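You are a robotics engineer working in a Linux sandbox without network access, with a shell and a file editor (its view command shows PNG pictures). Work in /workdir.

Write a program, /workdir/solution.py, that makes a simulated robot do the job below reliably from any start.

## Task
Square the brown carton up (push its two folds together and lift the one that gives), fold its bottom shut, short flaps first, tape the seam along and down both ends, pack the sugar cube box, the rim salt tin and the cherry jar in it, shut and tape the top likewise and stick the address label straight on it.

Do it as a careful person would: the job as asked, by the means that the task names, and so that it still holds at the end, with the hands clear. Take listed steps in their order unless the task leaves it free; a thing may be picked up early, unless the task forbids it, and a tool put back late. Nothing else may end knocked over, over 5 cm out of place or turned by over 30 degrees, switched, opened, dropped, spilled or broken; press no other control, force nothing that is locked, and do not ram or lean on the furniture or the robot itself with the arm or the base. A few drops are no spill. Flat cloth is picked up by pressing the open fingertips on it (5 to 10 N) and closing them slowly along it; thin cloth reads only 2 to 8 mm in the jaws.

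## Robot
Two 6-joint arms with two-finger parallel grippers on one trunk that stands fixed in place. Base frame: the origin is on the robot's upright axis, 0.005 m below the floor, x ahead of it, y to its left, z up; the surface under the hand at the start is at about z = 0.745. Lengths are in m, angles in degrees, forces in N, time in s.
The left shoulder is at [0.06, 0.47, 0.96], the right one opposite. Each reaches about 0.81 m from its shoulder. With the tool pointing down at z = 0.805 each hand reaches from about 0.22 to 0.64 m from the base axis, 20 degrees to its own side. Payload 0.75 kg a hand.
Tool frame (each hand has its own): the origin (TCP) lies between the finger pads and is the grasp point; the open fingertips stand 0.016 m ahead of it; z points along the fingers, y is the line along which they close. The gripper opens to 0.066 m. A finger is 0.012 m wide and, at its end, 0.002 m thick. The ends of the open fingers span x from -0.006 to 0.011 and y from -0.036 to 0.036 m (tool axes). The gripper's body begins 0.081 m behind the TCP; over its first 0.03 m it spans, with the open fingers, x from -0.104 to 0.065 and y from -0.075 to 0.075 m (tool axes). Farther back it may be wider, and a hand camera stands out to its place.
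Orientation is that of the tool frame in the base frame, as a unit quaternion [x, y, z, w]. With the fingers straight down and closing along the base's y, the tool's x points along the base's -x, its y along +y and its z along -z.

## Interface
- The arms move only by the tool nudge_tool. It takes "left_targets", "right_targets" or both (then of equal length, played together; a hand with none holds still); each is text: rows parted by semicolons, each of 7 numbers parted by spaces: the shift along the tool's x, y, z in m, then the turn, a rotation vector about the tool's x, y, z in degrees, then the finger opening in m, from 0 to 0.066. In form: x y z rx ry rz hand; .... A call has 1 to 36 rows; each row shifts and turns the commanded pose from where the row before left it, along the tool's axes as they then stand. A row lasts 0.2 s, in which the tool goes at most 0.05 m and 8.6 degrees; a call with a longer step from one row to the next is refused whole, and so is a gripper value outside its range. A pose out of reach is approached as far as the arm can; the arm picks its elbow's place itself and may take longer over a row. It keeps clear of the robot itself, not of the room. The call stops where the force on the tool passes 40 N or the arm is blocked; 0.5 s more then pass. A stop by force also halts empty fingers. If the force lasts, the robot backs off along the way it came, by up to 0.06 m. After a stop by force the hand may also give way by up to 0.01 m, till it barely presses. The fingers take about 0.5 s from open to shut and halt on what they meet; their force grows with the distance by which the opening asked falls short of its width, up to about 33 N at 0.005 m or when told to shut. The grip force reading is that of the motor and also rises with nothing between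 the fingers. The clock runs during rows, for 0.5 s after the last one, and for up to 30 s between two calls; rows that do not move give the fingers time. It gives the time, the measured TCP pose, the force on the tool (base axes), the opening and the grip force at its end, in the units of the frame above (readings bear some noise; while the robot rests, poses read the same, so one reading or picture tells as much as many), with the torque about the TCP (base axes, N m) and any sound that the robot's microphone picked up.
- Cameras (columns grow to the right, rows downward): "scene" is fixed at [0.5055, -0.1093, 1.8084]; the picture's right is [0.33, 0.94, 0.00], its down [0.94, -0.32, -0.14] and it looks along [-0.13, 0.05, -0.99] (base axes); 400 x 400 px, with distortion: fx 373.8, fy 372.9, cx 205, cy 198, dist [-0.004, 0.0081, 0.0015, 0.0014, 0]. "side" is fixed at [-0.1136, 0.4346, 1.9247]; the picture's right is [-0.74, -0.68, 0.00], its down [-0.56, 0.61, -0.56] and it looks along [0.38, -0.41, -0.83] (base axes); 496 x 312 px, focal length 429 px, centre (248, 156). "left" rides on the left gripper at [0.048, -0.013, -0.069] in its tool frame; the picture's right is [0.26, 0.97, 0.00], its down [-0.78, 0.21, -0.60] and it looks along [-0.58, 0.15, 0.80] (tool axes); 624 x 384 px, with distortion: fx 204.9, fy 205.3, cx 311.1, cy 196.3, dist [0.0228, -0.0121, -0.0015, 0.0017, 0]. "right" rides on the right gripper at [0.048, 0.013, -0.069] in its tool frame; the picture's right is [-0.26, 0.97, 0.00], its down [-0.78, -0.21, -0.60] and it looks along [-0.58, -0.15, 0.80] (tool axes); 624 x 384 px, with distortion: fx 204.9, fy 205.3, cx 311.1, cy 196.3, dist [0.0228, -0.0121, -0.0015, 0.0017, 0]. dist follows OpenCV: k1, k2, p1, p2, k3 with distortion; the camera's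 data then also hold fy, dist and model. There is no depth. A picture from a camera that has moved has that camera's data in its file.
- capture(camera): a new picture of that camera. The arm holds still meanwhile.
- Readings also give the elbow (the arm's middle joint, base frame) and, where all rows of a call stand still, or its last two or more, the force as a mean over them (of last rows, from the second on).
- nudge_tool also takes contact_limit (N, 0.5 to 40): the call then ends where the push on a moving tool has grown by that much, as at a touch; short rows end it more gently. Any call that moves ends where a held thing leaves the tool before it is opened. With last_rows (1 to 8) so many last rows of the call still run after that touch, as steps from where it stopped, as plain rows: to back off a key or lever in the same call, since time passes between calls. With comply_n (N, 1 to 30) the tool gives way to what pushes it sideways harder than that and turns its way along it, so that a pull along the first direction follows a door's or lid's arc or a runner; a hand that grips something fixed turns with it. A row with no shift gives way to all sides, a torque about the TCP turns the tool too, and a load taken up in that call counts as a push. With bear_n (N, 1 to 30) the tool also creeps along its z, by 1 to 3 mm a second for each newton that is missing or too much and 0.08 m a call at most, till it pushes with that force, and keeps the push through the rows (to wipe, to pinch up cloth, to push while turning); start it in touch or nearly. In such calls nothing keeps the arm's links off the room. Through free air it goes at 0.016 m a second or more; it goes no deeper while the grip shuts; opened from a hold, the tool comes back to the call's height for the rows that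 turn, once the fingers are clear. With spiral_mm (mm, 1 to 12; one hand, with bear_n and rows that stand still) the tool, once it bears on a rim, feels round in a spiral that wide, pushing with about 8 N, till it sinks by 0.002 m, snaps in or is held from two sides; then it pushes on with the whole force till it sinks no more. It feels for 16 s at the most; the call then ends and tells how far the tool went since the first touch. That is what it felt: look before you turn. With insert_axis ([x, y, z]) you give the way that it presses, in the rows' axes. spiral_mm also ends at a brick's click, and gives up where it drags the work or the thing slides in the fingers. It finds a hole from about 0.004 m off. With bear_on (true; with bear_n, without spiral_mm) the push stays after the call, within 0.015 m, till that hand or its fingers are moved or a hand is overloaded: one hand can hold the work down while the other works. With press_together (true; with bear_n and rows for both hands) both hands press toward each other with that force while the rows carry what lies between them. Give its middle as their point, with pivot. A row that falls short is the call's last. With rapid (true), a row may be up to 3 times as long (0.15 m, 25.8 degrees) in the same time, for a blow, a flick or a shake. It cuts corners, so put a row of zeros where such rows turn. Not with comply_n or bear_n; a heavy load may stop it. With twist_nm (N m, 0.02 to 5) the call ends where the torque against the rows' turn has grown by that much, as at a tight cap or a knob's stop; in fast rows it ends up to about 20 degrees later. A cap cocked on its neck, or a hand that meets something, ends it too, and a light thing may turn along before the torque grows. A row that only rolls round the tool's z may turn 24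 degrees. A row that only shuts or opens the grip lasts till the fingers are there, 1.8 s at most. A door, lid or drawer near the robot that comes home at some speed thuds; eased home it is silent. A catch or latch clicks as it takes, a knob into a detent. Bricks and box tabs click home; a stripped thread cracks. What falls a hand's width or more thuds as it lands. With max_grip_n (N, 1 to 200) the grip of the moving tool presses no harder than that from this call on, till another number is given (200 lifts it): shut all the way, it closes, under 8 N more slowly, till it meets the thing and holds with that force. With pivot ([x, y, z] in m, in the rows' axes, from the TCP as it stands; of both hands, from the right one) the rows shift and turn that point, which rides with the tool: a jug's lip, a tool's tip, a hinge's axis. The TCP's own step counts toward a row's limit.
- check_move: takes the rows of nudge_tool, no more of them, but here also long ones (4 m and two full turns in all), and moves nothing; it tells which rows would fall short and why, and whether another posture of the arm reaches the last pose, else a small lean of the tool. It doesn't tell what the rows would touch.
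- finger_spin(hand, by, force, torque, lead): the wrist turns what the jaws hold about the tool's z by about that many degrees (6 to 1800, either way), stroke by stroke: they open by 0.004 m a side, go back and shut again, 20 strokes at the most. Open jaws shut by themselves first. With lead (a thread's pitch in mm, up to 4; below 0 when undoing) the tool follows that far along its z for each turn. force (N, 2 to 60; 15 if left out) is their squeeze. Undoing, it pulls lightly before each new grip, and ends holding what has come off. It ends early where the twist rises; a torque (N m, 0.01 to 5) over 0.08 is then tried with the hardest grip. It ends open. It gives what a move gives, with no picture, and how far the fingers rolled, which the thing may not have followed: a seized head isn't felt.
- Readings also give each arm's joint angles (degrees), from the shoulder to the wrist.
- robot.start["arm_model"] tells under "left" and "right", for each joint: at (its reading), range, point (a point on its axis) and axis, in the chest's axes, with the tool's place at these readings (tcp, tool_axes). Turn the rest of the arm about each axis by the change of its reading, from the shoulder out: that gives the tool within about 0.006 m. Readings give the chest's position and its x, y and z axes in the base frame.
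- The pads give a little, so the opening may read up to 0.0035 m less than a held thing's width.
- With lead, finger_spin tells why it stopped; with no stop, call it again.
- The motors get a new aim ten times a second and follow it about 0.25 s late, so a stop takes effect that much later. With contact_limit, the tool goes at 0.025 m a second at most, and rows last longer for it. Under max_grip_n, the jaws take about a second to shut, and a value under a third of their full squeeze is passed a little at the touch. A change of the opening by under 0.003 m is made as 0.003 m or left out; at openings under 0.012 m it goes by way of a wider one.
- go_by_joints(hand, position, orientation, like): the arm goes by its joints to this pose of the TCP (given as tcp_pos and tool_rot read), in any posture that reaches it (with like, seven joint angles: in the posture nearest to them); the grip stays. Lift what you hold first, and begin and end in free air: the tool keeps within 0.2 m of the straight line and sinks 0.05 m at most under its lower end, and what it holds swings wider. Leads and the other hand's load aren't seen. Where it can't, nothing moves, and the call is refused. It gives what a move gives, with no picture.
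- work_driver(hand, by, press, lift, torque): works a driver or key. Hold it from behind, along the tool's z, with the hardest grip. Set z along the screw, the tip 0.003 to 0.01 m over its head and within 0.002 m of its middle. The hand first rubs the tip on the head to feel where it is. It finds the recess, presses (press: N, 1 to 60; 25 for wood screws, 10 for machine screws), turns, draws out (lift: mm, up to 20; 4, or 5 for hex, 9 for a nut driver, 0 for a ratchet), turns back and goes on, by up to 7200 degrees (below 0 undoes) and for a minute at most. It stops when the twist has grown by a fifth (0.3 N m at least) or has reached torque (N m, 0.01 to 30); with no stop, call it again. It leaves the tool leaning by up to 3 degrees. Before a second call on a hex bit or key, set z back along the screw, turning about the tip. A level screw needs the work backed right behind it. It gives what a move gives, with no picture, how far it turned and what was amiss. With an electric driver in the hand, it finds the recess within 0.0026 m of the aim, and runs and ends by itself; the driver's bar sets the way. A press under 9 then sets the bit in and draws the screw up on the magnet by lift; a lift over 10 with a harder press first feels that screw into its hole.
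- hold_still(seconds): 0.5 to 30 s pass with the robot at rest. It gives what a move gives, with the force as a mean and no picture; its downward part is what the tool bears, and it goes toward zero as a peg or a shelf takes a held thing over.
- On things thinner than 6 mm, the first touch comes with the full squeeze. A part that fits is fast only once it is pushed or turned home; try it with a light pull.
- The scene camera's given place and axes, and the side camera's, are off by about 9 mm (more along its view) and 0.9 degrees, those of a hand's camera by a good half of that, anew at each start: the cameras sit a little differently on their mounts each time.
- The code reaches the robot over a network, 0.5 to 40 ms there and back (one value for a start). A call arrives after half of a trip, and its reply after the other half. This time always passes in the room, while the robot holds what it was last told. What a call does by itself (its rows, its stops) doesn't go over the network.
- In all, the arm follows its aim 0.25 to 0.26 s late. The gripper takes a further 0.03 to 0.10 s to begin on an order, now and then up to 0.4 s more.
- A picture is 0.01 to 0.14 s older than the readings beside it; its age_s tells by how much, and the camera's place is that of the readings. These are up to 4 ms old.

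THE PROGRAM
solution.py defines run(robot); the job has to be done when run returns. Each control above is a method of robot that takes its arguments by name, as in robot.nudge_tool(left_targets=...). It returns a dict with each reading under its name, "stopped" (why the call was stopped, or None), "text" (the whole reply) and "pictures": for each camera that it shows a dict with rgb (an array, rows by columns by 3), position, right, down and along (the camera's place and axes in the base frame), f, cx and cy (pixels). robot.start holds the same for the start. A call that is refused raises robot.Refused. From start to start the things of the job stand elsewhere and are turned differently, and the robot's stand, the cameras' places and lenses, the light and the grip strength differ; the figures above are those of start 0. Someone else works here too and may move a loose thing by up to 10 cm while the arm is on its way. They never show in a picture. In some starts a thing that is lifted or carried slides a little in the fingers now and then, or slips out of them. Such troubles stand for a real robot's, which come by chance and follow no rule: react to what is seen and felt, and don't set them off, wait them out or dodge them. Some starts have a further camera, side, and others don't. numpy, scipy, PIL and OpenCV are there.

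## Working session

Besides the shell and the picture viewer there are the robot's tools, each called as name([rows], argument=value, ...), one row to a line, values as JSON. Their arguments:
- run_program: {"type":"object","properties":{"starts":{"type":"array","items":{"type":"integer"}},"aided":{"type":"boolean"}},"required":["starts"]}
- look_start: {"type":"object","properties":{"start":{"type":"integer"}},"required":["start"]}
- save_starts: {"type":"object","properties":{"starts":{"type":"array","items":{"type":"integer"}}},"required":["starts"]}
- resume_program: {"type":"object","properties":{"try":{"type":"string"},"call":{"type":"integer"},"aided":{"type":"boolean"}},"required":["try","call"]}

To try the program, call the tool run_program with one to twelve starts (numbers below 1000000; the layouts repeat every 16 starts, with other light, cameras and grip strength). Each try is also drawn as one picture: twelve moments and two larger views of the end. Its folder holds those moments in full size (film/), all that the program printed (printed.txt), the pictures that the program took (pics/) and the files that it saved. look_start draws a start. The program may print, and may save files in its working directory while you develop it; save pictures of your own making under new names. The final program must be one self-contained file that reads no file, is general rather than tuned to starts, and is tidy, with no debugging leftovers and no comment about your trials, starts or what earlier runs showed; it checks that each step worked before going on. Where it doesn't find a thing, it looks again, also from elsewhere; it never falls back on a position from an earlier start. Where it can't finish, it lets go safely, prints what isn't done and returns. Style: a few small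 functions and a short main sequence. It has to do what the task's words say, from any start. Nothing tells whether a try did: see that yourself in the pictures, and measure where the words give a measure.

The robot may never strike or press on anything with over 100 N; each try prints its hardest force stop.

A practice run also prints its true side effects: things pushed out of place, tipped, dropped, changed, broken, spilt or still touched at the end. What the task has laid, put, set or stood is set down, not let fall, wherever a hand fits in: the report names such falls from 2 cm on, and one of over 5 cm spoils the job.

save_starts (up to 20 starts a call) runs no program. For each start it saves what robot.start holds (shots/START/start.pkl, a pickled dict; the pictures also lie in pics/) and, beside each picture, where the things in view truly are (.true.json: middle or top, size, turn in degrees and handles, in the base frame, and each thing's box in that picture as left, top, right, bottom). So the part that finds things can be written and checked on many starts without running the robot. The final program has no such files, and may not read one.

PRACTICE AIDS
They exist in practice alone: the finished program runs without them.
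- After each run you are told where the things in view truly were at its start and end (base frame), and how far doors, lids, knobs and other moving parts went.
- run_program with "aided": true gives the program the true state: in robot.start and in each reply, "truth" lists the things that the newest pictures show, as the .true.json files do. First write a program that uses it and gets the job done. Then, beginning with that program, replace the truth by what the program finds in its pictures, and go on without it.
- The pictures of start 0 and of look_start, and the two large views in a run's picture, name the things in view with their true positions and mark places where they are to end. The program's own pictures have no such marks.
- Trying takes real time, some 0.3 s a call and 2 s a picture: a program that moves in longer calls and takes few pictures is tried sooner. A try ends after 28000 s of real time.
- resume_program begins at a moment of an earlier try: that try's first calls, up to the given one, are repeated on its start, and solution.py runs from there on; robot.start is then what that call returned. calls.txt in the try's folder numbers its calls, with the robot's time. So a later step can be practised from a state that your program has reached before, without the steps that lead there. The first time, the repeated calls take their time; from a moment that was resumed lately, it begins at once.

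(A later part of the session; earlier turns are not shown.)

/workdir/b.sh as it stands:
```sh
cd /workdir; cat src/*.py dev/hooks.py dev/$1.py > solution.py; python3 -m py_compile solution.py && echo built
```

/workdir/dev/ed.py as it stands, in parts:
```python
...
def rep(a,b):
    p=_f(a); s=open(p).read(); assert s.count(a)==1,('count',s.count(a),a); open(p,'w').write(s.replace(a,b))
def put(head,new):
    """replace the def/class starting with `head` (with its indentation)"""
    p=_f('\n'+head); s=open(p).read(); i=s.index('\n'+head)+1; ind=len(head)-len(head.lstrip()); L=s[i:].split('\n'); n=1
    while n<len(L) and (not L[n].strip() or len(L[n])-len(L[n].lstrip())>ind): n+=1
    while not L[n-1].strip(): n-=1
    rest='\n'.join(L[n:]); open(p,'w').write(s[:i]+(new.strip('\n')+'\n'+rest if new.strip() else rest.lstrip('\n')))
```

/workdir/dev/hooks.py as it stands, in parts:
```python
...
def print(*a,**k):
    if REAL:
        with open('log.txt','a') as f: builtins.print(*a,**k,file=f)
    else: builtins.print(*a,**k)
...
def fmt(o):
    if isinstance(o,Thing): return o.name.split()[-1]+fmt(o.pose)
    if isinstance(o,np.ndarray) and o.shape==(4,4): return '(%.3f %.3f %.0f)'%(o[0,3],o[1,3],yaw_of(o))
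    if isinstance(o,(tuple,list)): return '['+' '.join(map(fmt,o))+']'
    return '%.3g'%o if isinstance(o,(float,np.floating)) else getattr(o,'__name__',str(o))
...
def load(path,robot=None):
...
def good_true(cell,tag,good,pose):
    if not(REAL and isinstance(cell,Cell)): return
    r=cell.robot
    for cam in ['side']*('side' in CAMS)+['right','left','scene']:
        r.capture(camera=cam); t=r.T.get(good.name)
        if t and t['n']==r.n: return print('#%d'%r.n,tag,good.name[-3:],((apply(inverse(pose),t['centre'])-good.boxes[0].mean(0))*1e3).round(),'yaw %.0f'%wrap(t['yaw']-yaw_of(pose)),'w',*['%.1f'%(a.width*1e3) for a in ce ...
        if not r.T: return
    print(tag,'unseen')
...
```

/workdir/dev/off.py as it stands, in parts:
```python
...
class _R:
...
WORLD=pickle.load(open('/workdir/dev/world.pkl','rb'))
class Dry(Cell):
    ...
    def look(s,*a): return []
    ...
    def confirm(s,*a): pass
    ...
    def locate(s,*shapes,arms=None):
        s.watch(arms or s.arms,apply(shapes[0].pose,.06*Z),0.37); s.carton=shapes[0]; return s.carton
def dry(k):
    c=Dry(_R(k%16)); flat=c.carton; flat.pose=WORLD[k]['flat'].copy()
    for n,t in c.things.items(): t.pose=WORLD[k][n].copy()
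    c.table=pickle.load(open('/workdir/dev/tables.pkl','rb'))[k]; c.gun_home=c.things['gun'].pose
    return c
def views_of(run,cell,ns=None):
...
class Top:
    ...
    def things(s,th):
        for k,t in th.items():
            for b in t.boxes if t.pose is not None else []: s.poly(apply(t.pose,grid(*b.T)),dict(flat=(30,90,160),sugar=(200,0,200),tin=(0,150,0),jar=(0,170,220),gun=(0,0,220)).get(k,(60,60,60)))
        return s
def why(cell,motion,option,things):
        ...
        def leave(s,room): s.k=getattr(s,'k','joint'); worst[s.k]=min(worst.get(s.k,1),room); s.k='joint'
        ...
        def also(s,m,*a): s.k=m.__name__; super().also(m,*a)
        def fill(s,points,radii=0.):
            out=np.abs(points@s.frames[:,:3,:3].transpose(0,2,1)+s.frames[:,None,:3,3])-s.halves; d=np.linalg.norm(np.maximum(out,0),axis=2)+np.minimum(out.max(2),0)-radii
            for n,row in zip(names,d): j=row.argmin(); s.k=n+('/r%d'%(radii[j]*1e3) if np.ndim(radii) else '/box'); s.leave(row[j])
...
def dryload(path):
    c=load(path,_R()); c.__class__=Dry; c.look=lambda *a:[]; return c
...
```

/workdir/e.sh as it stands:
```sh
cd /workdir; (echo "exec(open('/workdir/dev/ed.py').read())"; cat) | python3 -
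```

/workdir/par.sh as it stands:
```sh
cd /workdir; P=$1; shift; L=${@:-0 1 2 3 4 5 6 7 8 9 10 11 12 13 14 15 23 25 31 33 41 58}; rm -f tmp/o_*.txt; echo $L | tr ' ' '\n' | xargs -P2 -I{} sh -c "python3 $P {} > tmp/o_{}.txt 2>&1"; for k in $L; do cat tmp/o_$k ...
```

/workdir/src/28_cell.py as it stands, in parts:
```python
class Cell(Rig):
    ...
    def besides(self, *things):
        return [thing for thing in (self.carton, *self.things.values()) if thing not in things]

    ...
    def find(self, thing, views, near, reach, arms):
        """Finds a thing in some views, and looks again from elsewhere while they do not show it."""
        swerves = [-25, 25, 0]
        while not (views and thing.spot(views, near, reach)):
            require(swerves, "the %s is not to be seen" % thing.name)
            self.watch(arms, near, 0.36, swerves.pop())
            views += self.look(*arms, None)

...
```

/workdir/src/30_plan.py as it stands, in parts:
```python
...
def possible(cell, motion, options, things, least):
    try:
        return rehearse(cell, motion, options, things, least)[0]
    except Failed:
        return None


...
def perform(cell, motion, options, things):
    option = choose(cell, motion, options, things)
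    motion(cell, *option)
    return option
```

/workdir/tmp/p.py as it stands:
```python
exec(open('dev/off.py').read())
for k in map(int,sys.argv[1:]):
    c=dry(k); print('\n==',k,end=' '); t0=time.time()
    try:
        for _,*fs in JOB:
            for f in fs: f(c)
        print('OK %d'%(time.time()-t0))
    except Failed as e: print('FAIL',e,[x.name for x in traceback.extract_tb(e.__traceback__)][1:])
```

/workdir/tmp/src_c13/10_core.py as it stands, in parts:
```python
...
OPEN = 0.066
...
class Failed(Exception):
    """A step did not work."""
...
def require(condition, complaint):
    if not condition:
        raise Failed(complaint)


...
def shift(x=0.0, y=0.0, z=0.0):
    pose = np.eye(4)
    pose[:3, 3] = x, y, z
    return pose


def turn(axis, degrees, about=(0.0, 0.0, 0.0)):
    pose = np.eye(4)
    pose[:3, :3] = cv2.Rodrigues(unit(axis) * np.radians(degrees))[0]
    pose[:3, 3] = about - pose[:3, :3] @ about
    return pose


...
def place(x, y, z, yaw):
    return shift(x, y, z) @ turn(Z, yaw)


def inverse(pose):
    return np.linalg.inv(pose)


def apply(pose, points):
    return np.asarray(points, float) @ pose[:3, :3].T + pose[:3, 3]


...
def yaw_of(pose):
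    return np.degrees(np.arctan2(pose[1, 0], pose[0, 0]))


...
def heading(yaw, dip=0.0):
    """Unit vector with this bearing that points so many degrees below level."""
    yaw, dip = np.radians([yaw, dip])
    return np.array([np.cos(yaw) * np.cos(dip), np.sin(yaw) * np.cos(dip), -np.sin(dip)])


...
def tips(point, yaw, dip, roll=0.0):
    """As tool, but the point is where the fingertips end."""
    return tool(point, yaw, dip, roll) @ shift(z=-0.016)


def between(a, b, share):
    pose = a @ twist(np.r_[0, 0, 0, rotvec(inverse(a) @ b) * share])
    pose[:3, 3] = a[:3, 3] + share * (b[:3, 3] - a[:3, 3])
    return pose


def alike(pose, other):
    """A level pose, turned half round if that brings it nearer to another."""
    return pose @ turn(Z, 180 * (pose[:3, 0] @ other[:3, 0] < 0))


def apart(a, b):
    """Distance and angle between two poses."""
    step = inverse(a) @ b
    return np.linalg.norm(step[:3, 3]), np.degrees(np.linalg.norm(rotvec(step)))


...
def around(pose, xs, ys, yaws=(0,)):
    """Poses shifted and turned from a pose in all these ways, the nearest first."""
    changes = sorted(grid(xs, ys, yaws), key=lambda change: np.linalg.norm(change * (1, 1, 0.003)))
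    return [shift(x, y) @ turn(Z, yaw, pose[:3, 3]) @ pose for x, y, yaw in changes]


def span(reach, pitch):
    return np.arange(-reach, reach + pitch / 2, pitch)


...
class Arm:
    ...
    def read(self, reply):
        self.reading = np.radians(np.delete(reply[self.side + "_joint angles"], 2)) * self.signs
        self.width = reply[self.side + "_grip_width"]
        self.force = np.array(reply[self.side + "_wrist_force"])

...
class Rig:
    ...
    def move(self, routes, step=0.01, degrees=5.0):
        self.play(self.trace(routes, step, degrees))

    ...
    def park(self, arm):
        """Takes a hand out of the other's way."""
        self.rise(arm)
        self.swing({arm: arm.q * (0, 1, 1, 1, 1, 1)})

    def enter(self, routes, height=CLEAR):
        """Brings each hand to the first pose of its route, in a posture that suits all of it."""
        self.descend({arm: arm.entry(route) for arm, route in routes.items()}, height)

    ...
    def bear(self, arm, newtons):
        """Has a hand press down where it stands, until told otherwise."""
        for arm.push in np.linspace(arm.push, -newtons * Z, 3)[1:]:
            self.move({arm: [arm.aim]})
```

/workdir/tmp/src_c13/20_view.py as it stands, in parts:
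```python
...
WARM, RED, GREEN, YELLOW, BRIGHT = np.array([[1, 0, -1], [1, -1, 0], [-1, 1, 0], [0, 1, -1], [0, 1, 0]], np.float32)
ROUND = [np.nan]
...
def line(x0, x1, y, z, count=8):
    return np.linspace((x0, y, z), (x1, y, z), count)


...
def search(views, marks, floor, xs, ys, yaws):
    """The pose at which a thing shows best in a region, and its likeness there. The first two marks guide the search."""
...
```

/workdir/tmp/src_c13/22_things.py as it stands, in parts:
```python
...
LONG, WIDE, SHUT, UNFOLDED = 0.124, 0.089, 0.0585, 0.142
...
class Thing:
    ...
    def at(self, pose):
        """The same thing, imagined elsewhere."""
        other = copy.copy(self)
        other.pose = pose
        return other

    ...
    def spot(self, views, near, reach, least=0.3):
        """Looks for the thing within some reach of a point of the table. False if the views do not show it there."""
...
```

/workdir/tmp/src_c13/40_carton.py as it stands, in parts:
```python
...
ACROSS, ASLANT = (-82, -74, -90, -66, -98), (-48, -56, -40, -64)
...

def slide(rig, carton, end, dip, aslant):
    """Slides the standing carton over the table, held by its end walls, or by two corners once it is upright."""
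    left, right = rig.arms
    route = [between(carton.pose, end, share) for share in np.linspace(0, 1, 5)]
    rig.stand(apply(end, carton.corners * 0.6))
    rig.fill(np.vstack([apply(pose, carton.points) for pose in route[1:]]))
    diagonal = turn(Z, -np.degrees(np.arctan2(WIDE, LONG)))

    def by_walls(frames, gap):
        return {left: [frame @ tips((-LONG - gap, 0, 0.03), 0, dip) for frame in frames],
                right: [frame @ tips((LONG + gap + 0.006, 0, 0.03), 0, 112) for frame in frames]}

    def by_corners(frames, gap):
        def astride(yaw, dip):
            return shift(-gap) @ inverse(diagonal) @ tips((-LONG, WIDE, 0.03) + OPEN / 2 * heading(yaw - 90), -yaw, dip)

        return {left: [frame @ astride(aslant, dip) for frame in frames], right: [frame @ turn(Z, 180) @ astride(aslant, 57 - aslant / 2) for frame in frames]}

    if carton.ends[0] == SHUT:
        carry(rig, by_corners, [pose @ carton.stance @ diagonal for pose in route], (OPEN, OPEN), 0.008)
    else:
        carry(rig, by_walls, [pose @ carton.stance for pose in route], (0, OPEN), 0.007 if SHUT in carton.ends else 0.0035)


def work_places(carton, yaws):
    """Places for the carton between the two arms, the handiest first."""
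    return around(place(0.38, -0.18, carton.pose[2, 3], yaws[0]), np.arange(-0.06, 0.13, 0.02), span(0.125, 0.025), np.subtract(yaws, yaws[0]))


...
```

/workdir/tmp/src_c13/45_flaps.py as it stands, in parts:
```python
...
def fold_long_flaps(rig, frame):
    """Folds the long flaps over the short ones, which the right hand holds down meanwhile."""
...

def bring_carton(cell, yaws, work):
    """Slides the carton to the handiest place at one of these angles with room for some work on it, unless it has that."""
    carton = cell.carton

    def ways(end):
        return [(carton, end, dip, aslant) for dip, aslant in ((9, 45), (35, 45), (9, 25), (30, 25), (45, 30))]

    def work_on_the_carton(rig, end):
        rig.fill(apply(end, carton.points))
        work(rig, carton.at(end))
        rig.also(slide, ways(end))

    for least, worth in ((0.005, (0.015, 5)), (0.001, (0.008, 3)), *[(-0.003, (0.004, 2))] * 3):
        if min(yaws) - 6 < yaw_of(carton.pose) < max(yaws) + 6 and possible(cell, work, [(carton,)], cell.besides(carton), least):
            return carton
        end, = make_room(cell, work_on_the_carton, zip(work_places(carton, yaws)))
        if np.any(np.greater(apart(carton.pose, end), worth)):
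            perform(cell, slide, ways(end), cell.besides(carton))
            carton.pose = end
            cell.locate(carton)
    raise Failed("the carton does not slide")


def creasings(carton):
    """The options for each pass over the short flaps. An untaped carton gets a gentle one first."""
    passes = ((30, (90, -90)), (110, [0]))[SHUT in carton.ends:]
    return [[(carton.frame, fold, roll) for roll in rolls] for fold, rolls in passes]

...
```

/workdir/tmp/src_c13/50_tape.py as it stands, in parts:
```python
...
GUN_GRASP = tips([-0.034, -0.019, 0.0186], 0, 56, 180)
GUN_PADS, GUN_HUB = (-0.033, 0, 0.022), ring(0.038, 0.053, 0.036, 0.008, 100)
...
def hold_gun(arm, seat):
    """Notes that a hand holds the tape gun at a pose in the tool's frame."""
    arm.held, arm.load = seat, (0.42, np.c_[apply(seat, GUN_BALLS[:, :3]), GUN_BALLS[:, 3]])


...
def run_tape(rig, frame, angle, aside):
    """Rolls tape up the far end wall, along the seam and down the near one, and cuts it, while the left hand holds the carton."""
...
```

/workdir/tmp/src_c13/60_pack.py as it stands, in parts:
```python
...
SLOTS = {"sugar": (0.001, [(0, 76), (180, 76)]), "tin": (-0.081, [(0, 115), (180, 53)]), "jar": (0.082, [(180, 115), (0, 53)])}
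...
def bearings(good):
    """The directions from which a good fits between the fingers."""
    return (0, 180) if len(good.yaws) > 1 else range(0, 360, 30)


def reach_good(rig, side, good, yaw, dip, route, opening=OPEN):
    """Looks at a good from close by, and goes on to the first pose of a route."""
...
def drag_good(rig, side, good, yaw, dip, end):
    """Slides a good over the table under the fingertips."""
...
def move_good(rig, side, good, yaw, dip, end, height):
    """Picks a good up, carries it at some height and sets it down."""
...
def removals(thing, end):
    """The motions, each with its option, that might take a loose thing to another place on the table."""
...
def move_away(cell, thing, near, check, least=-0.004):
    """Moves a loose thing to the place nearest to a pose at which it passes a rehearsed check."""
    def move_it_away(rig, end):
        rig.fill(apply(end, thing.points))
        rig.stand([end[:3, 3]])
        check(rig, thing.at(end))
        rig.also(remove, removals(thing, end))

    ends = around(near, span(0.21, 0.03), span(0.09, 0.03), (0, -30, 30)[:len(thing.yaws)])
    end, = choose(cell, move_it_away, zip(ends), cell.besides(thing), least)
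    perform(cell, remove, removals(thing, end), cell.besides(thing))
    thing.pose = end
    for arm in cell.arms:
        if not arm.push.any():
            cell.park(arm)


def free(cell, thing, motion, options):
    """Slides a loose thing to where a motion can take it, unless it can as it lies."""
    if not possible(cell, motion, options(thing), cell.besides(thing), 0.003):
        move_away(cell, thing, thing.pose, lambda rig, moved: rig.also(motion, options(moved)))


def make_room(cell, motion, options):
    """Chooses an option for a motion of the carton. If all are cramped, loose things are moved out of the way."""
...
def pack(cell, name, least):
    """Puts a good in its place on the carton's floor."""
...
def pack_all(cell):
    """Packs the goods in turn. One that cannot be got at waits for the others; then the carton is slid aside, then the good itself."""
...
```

```bash
cd /workdir && rm -rf tmp/src_c14 && cp -r src tmp/src_c14 && sh e.sh <<'E'
rep('''    def spot(self, views, near, reach, least=0.3):
        """Looks for the thing within some reach of a point of the table. False if the views do not show it there."""
        steps = span(reach, self.pitch)
        pose, score = search(views, self.marks, near[2], near[0] + steps, near[1] + steps, self.yaws)
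        if score > least:
            self.pose = pose if self.pose is None else alike(pose, self.pose)
        return score > least
''','''    def spot(self, views, near, reach, yaw=None):
        """Looks for the thing within some reach of a point of the table, and near a yaw if one is given. False if it is not there."""
        steps, yaws = span(reach, self.pitch), self.yaws if yaw is None or self.round else yaw + span(20, 10)
        pose, score = search(views, self.marks, near[2], near[0] + steps, near[1] + steps, yaws)
        if score > 0.3:
            self.pose = pose
        return score > 0.3
''')
rep('''np.array(boxes), pitch, np.array(yaws)
        self.pose = None''','''np.array(boxes), pitch, np.array(yaws)
        self.pose, self.round = None, yaws is ROUND''')
rep('''    text, handle = line(-0.027, 0.027, 0.0085, 0.034), line(-0.145, -0.04, -0.019, 0.045)''',
'''    text, seam, handle = line(-0.027, 0.027, 0.0085, 0.034), line(-0.04, 0.04, -0.011, 0.034), line(-0.145, -0.04, -0.019, 0.045)''')
rep('''                        (line(-0.04, 0.04, -0.005, 0.034), line(-0.04, 0.04, -0.0105, 0.034), BRIGHT, 0.15),
''','''                        (seam + 0.007 * Y, seam, BRIGHT, 0.15), (seam - 0.008 * Y, seam, BRIGHT, 0.15),
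                        (seam + 0.031 * Y, seam + 0.049 * Y, None, 0.12),
''')
rep('''        before, views = thing.pose, self.look(arm)
        seen = thing.spot(views, before[:3, 3], 0.004, 0.66) or thing.spot(views, before[:3, 3], 0.03, 0.42)
        if not seen:
            self.find(thing, [], before[:3, 3], 0.2, [arm])
        require(seen and np.all(np.less(apart(before, thing.pose), (0.018, 12))), "the %s has been moved" % thing.name)
''','''        before = thing.pose
        seen = thing.spot(self.look(arm), before[:3, 3], 0.06, yaw_of(before))
        if not seen or np.any(np.greater(apart(before, thing.pose), (0.018, 12))):
            self.find(thing, [], before[:3, 3], 0.2, [arm])
            raise Failed("the %s has been moved" % thing.name)
''')
rep('''    return tips((0, 0, good.boxes[0, 1, 2] / 2 - 0.007), yaw, dip)''',
'''    return tips(0.013 * heading(yaw, dip) * (1, 1, 0) + (good.boxes[0, 1, 2] / 2 - 0.007) * Z, yaw, dip)''')
rep("return (0, 180) if len(good.yaws) > 1 else range(0, 360, 30)","return range(0, 360, 30 if good.round else 180)")
put("def reach_good(",'''def reach_good(rig, arm, good, yaw, dip, hold, route, opening=OPEN):
    """Looks at a good from close by, in a posture that suits a route, and goes on to a hold on it."""
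    arm.grip = OPEN
    rig.park(rig.arms[arm is rig.left])
    rig.enter({arm: [good.pose @ tips(0.12 * Z - 0.04 * heading(yaw), yaw, min(dip, 90)), good.pose @ hold, *route]})
    rig.confirm(arm, good)
    arm.grip = opening
    rig.move({arm: [good.pose @ hold @ shift(z=-0.055), good.pose @ hold]})
''')
put("def drag_good(",'''def drag_good(rig, good, end, side, yaw, dip):
    """Slides a good over the table under the fingertips."""
    arm, (reach, _, height) = rig.arms[side], good.boxes[0, 1]
    poses, hold = [between(good.pose, end, share) for share in (0.25, 0.5, 0.75, 1)], tips(height * Z, yaw, dip)
    rig.fill(np.vstack([apply(pose, good.points) for pose in poses]))
    route = [pose @ hold for pose in poses]
    reach_good(rig, arm, good, yaw, dip, hold, route, 2 * reach - 0.03)
    rig.bear(arm, 6)
    rig.move({arm: route}, step=0.007, degrees=3)
    rig.bear(arm, 0)
    rig.move({arm: [shift(z=0.07) @ arm.aim]}, step=0.015)
''')
rep("def move_good(rig, side, good, yaw, dip, end, height):","def move_good(rig, good, end, side, yaw, dip, height=0.085):")
rep("reach_good(rig, side, good, yaw, dip, [good.pose @ grasp, *route()])","reach_good(rig, arm, good, yaw, dip, grasp, route())")
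rep('''    turns, end = ((0, 180), alike(end, thing.pose)) if len(thing.yaws) > 1 else ((0, -40, 40), end)
    lifts = [(move_good, side, thing, yaw, dip, end @ turn(Z, by), 0.085)''','''    turns, end = (0, -40, 40) if thing.round else (0, 180), alike(end, thing.pose)
    lifts = [(move_good, thing, end @ turn(Z, by), side, yaw, dip)''')
rep("(drag_good, side, thing, yaw + 90, dip, end)","(drag_good, thing, end, side, yaw + 90, dip)")
rep("(0, -30, 30)[:len(thing.yaws)])","[0] if thing.round else (0, -30, 30))")
rep('''    perform(cell, remove, removals(thing, end), cell.besides(thing))
    thing.pose = end
''','''    _, _, turned, *_ = perform(cell, remove, removals(thing, end), cell.besides(thing))
    thing.pose = end if thing.round else turned
''')
rep("[(side, good, yaw, dip, carton.pose @ place(x, 0, 0.009, facing - yaw), 0.23)","[(good, carton.pose @ place(x, 0, 0.009, facing - yaw), side, yaw, dip, 0.23)")
rep("90 * (len(good.yaws) > 1))","0 if good.round else 90)")
put("def pack_all(",'''def pack_one(cell):
    """Packs the next good that can be got at. If none can, the carton is slid aside, and then the good itself."""
    def lifts(good):
        return itertools.product([good], [good.pose], (0, 1), bearings(good), (90, 75, 62))

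    def stand_aside(rig, carton):
        require(carton.pose[1, 3] < -0.235, "the carton is near the goods")

    names = [name for name in SLOTS if name in cell.things]
    for (stage, least), name in itertools.product(enumerate((0.004, 0.004, 0.001, -0.004)), names):
        with contextlib.suppress(Cramped):
            if stage == 1:
                bring_carton(cell, ACROSS, stand_aside)
            if stage > 1:
                free(cell, cell.things[name], move_good, lifts)
            return pack(cell, name, least)
    require(not names, "there is no room to take a good")
''')
rep("turn_upright, pack_all)","turn_upright, pack_one, pack_one, pack_one)")
rep("lambda r,s,g,y,d,e,h:good_true(r,'left',g,e)","lambda r,g,e,*_:good_true(r,'left',g,e)")
rep("lambda r,s,g,y,d,e:good_true","lambda r,g,e,*_:good_true")
rep("    fresh={t.name","    k=int(path.split('start')[1].split('/')[0]); TB=pickle.load(open('/workdir/dev/tables.pkl','rb'))\n    if int(path[:3])<116: cell.table=TB.get(k,TB[k%16])\n    fresh={t.name")
rep("t.marks,t.boxes,t.yaws=fresh[t.name].marks,fresh[t.name].boxes,fresh[t.name].yaws","t.marks,t.boxes,t.yaws,t.round=fresh[t.name].marks,fresh[t.name].boxes,fresh[t.name].yaws,fresh[t.name].round")
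E
cat > tmp/q.py <<'E'
exec(open('dev/off.py').read())
c=dryload('115_start28/fail518'); carton=c.carton
def close(rig, carton):
    fold_long_flaps(rig, carton.frame)
    for droop in (21, 0):
        hold_gun(rig.right, inverse(GUN_GRASP) @ turn(Y, droop, GUN_PADS))
        run_tape(rig, carton.frame, 106, 15)
print([fmt(t) for t in c.besides()])
for end in work_places(carton,ASLANT)[:3]:
    print(fmt(end),why(c,close,(carton.at(end),),c.besides(carton)))
    for w in ((9, 45), (35, 45), (9, 25), (30, 25), (45, 30)): print('   ',w,why(c,slide,(carton,end,*w),c.besides(carton)))
ims=[Top(330).things(dict(c.things,flat=carton)).im]
c=dryload('115_start23/fail493'); carton=c.carton; g=c.things['jar']
ims+=[Top(330).things(dict(c.things,flat=carton)).im]; cv2.imwrite('tmp/v.png',np.hstack(ims))
end=shift(-.03,-.075)@carton.pose
for w in ((9, 45), (35, 45), (9, 25), (30, 25), (45, 30)): print('   ',w,why(c,slide,(carton,end,*w),c.besides(carton)))
E
python3 tmp/q.py; grep -n "def carry" -A24 src/40_carton.py
```

```text
['carton(0.393 -0.182 -91)', 'feeder(0.543 -0.020 -12)', 'gun(0.371 -0.724 26)', 'leaflet(0.741 -0.443 -11)']
(0.380 -0.180 -48) base/r15=-19 base/r35=9
    (9, 45) the left arm does not reach=-1000
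    (35, 45) the left arm does not reach=-1000
    (9, 25) the left arm does not reach=-1000
    (30, 25) the left arm does not reach=-1000
    (45, 30) the left arm does not reach=-1000
(0.360 -0.180 -48) base/r15=-29 base/r13=3 base/r35=9
    (9, 45) the left arm does not reach=-1000
    (35, 45) the left arm does not reach=-1000
    (9, 25) the left arm does not reach=-1000
    (30, 25) the left arm does not reach=-1000
    (45, 30) the left arm does not reach=-1000
(0.400 -0.180 -48) base/r15=0 base/r35=9
    (9, 45) the left arm does not reach=-1000
    (35, 45) the left arm does not reach=-1000
    (9, 25) the left arm does not reach=-1000
    (30, 25) the left arm does not reach=-1000
    (45, 30) the left arm does not reach=-1000
    (9, 45) the left arm does not reach=-1000
    (35, 45) the left arm does not reach=-1000
    (9, 25) the left arm does not reach=-1000
    (30, 25) the left arm does not reach=-1000
    (45, 30) the left arm does not reach=-1000
130:def carry(rig, holds, frames, grips, squeeze):
131-    """Presses the carton between the hands and takes it through some frames, taking up at the second what it has given.
132-
133-    `holds` gives the hands' routes at a gap from it."""
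134-    left, right = rig.arms
135-    left.grip, right.grip = grips
136-    rig.enter(holds(frames, 0.024))
137-    gap, free = 0.007, np.inf
138-    for frame, count in zip(frames, (21, 7)):
139-        along = frame[:3, 0]
140-        rig.move(holds([frame], gap), step=0.007, degrees=4)
141-        free = rig.feel({left: 0.001 * along, right: -0.001 * along}, count, squeeze, free)
142-        gap = (right.aim - holds([frame], 0)[right][0])[:3, 3] @ along
143-    rig.move(holds(frames[2:], gap), step=0.007, degrees=4)
144-    rig.move(holds(frames[-1:], 0.028), step=0.007)
145-
146-
147-def roll_over(rig, carton, goal, spot, high):
148-    """Lifts the carton between the fingertips, rolls it over and sets it down as `goal`.
149-
150-    The end walls are held at a spot (y, z) of the carton. The right hand rolls it, and the left is only a pivot."""
151-    left, right = rig.arms
152-    rig.stand(apply(goal.pose, goal.corners * 0.6))
153-    stages = [(carton, 0), (carton, 0.012), (carton, high), (carton.at(goal.pose), high),
154-              *((Carton(goal.pose, angle, *carton.ends), 0.018) for angle in np.linspace(carton.roll, goal.roll, 13)), (goal, -0.001)]
```

View /workdir/tmp/v.png

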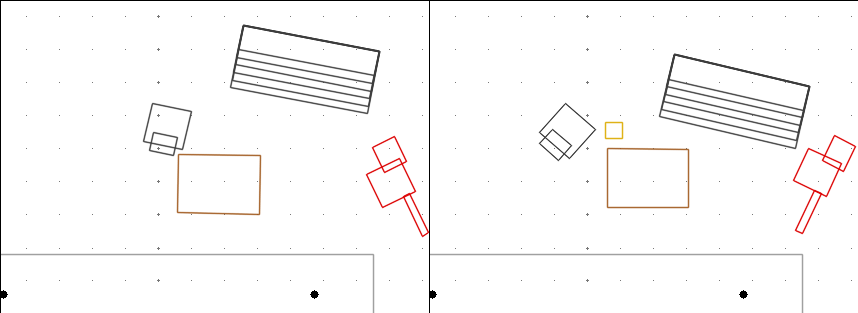

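```bash
cd /workdir && sed -n 204,224p src/40_carton.py && sh e.sh <<'E'
rep("def slide(rig, carton, end, dip, aslant):","def slide(rig, carton, end, corner, dip, aslant):")
rep("diagonal = turn(Z, -np.degrees(np.arctan2(WIDE, LONG)))","diagonal = turn(Z, -np.degrees(np.arctan2(corner * WIDE, LONG)))")
rep("            return shift(-gap) @ inverse(diagonal) @ tips((-LONG, WIDE, 0.03) + OPEN / 2 * heading(yaw - 90), -yaw, dip)",
"""            point = (-LONG, corner * WIDE, 0.03) + OPEN / 2 * heading(corner * (yaw - 90))
            return shift(-gap) @ inverse(diagonal) @ tips(point, -corner * yaw, dip)""")
put("def bring_carton(",'''def bring_carton(cell, yaws, work):
    """Slides the carton to the handiest place at one of these angles with room for some work on it, unless it has that.

    If one slide does not get it there, it is taken half of the way first."""
    carton = cell.carton

    def ways(end, share):
        return [(carton, between(carton.pose, end, share), corner, dip, aslant)
                for corner in (1, -1) for dip, aslant in ((9, 45), (35, 45), (9, 25), (30, 25), (45, 30))]

    def work_on_the_carton(rig, end, share):
        rig.fill(apply(end, carton.points))
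        work(rig, carton.at(end))
        rig.also(slide, ways(end, share))

    for least, worth in ((0.005, (0.015, 5)), (0.001, (0.008, 3)), *[(-0.003, (0.004, 2))] * 3):
        if min(yaws) - 6 < yaw_of(carton.pose) < max(yaws) + 6 and possible(cell, work, [(carton,)], cell.besides(carton), least):
            return carton
        try:
            end, share = make_room(cell, work_on_the_carton, itertools.product(work_places(carton, yaws), [1]))
        except Cramped:
            end, share = make_room(cell, work_on_the_carton, itertools.product(work_places(carton, yaws), [0.5]))
        if np.any(np.greater(apart(carton.pose, end), worth)):
            _, carton.pose, *_ = perform(cell, slide, ways(end, share), cell.besides(carton))
            cell.locate(carton)
    raise Failed("the carton does not slide")
''')
rep('''    """Moves a loose thing to the place nearest to a pose at which it passes a rehearsed check."""
    def move_it_away(rig, end):
''','''    """Moves a loose thing to the place nearest to a pose at which it passes a rehearsed check.

    A good is kept within the left hand's reach if that can be done."""
    def move_it_away(rig, end):
        if thing.name != "tape gun":
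            rig.leave(max(0.67 - np.hypot(*(end[:2, 3] - cell.left.shoulder[:2])), least + 0.001))
''')
rep("ends = around(near, span(0.21, 0.03), span(0.09, 0.03),","ends = around(near, span(0.21, 0.03), span(0.12, 0.03),")
rep("s.carton=shapes[0]; return s.carton\ndef dry(k):\n    c=Dry(_R(k%16))","""s.carton=shapes[0]
        if s.rng: s.carton.pose=s.carton.pose@place(*s.rng.normal(0,.003,2),0,s.rng.normal(0,1.5))
        return s.carton
    rng=None
def dry(k):
    seed,k=divmod(k,100); c=Dry(_R(k%16)); c.rng=seed and np.random.default_rng(seed*100+k); J=(lambda:place(*c.rng.normal(0,.004,2),0,0)) if seed else lambda:np.eye(4); G=J()""")
rep("flat.pose=WORLD[k]['flat'].copy()","flat.pose=G@WORLD[k]['flat']")
rep("t.pose=WORLD[k][n].copy()","t.pose=G@WORLD[k][n]")
E
cat > tmp/q.py <<'E'
exec(open('dev/off.py').read())
for p,fs in (('115_start28/fail518',(place_for_taping,shut,tape,label)),('115_start23/fail493',(pack_one,crease,place_for_taping))):
    c=dryload(p)
    try:
        for f in fs: f(c)
    except Failed as e: print('FAIL',e)
    print()
E
python3 tmp/q.py; python3 tmp/p.py 23
```

```text
    carton = cell.carton
    goals = [Carton(pose, 0, *carton.ends) for pose in work_places(carton, ACROSS)]
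    way = make_room(cell, stand_it_up, itertools.product([carton], goals, [(0.012, 0.03)], (0.02, 0.09)))
    roll_over(cell, *way)
    require(cell.locate(way[1], carton) is way[1], "the carton did not roll over")


def turn_upright(cell):
    """Rolls the carton over onto its taped bottom."""
    def ways(carton):
        return [(carton, Carton(carton.pose, 180 * side, *carton.ends), (0.006 * side, -0.036), 0.02) for side in (1, -1)]

    def turn_it_over(rig, carton):
        room_to_crease(rig, Carton(carton.pose, 0, SHUT, UNFOLDED))
        rig.also(roll_over, ways(carton))

    carton = bring_carton(cell, ACROSS, turn_it_over)
    perform(cell, roll_over, ways(carton), cell.besides(carton))
    cell.locate(carton)
    require(not cell.shows(TAPED), "the carton did not roll over")
    cell.carton = Carton(carton.pose, 0, SHUT, UNFOLDED)
 ?work_on_the_carton 12s no;NO work_on_the_carton [(0.380 -0.180 -48) 1] there is no room to slide=-1000 base/r15=-19 base/r35=9
 ?work_on_the_carton 4s [(0.420 -0.180 -48) 0.5] slide=3 base/r15=3;slide 0s [(0.393 -0.182 -91) (0.407 -0.181 -70) -1 45 30] joint=3 base/r15=3 feeder/box=8;  ?close 0s no; ?work_on_the_carton 4s [(0.380 -0.205 -56) 1] base/r15=3;slide 0s [(0.407 -0.181 -70) (0.380 -0.205 -56) 1 35 45] ;  ?close 0s [(0.380 -0.205 -56)] base/r15=3; ?take_gun 0s [gun(0.371 -0.724 26)] base/r30=7;run_tape 0s [(0.380 -0.205 -56) 118 0] base/r15=3;  ?room_to_label 0s no; ?work_on_the_carton 1s [(0.360 -0.205 -48) 1] stick_label=9;slide 0s [(0.380 -0.205 -56) (0.360 -0.205 -48) 1 9 45] ;  ?room_to_label 0s [(0.360 -0.205 -48)] stick_label=9;stick_label 0s [feeder(0.543 -0.020 -12) (0.360 -0.205 -48) -90] avoid=9; 
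 ?move_good 0s no;NO move_it_away [(0.300 0.030 0)] remove=-34 move_good=-6
 ?stand_aside 0s no; ?work_on_the_carton 0s [(0.380 -0.255 -82) 1] slide=9;slide 0s [(0.411 -0.182 -90) (0.380 -0.255 -82) -1 30 25] base/r14=9;  ?stand_aside 0s [(0.380 -0.255 -82)] ; ?move_good 0s [jar(0.556 -0.079 0) (0.391 -0.336 -172) 1 90 53 0.23] walls/r28=7;move_good 0s [jar(0.556 -0.079 0) (0.391 -0.336 -172) 1 90 53 0.23] walls/r28=7;  ?crease_short_flaps 0s no; ?room_to_crease 0s no; ?work_on_the_carton 0s [(0.380 -0.180 -82) 1] ;slide 0s [(0.380 -0.255 -82) (0.380 -0.180 -82) -1 45 30] ;  ?room_to_crease 0s [(0.380 -0.180 -82)] ;crease_short_flaps 0s [(0.380 -0.180 -82) 110 0] ;  ?work_on_the_carton 3s [(0.380 -0.205 -56) 1] base/r15=3;slide 0s [(0.380 -0.180 -82) (0.380 -0.205 -56) 1 45 30] ;  ?close 0s [(0.380 -0.205 -56)] base/r15=3;

== 23  ?open_flat 0s no; ?open_the_carton 5s no;open_the_carton 0s [(0.360 -0.180 5) 0.06] ;  ?open_the_carton 0s [(0.360 -0.180 5) 0.06] ; ?open_the_carton 0s no;move_it_away 0s [(0.337 0.064 32)] ; remove 0s [move_good box(0.337 0.034 32) (0.337 0.064 32) 0 0 90] ;  ?open_the_carton 0s [(0.360 -0.180 5) 0.06] ; ?open_the_carton 0s no;move_it_away 1s [(0.471 0.009 -137)] remove=8 feeder/box=9; remove 0s [move_good jar(0.441 -0.051 -137) (0.471 0.009 -97) 1 120 75] feeder/r9=8; slide_flat 0s [(0.261 -0.151 -5) (0.360 -0.180 5) 0.009 0 77 0.035] ;  ?open_flat 0s [(0.360 -0.180 5) 0 0.06] ; ?stand_it_up 0s [(0.364 -0.231 -85) (0.380 -0.180 -82) [0.012 0.03] 0.02] ; ?crease_short_flaps 0s [(0.380 -0.180 -82) 30 90] ;crease_short_flaps 0s [(0.380 -0.180 -82) 30 90] ;  ?crease_short_flaps 0s [(0.380 -0.180 -82) 110 0] ;crease_short_flaps 0s [(0.380 -0.180 -82) 110 0] ;  ?work_on_the_carton 0s [(0.380 -0.180 -48) 1] ;slide 0s [(0.380 -0.180 -82) (0.380 -0.180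 -48) 1 9 45] ;  ?close 0s [(0.380 -0.180 -48)] ; ?take_gun 0s no;move_it_away 0s [(0.407 -0.676 -24)] ; remove 0s [shove_gun gun(0.347 -0.676 -24) (0.407 -0.676 -24) 0] ; run_tape 0s [(0.380 -0.180 -48) 118 0] ;  ?work_on_the_carton 3s [(0.380 -0.180 -82) 1] roll_over=6;slide 0s [(0.380 -0.180 -48) (0.380 -0.180 -82) 1 9 45] ;  ?turn_it_over 0s [(0.380 -0.180 -82)] roll_over=6;roll_over 0s [(0.380 -0.180 -82) (0.380 -0.180 -82) [0.006 -0.036] 0.02] box/r15=6;  ?move_good 0s [box(0.337 0.064 32) (0.380 -0.181 -82) 1 0 76 0.23] ;move_good 0s [box(0.337 0.064 32) (0.380 -0.181 -82) 1 0 76 0.23] ;  ?move_good 0s [tin(0.329 0.149 19) (0.369 -0.100 68) 1 30 53 0.23] ;move_good 0s [tin(0.329 0.149 19) (0.369 -0.100 68) 1 30 53 0.23] ;  ?move_good 0s no;NO move_it_away [(0.300 0.030 0)] remove=-9 move_good=-7
 ?stand_aside 0s no; ?work_on_the_carton 0s [(0.380 -0.255 -82) 1] ;slide 0s [(0.380 -0.180 -82) (0.380 -0.255 -82) -1 45 30] ;  ?stand_aside 0s [(0.380 -0.255 -82)] ; ?move_good 0s [jar(0.471 0.009 -137) (0.391 -0.336 128) 1 150 53 0.23] feeder/r2=5;move_good 0s [jar(0.471 0.009 -137) (0.391 -0.336 128) 1 150 53 0.23] feeder/r2=5;  ?crease_short_flaps 0s no; ?room_to_crease 0s no; ?work_on_the_carton 0s [(0.380 -0.180 -82) 1] ;slide 0s [(0.380 -0.255 -82) (0.380 -0.180 -82) -1 45 30] ;  ?room_to_crease 0s [(0.380 -0.180 -82)] ;crease_short_flaps 0s [(0.380 -0.180 -82) 110 0] ;  ?work_on_the_carton 3s [(0.380 -0.205 -56) 1] base/r15=3;slide 0s [(0.380 -0.180 -82) (0.380 -0.205 -56) 1 45 30] ;  ?close 0s [(0.380 -0.205 -56)] base/r15=3; ?take_gun 0s [gun(0.407 -0.676 -24)] ;run_tape 0s [(0.380 -0.205 -56) 118 0] base/r15=3;  ?room_to_label 0s [(0.380 -0.205 -56)] ;stick_label 0s [feeder(0.537 0.079 -42) (0.380 -0.205 -56) 90] ; remove 0s [shove_gun gun(0.407 -0.676 -24) (0.347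 -0.676 -24) 0] ; OK 65
```

```bash
cd /workdir && sh b.sh rr && (sh par.sh tmp/p.py > tmp/o.txt 2>&1 &)
```

```text
built
```

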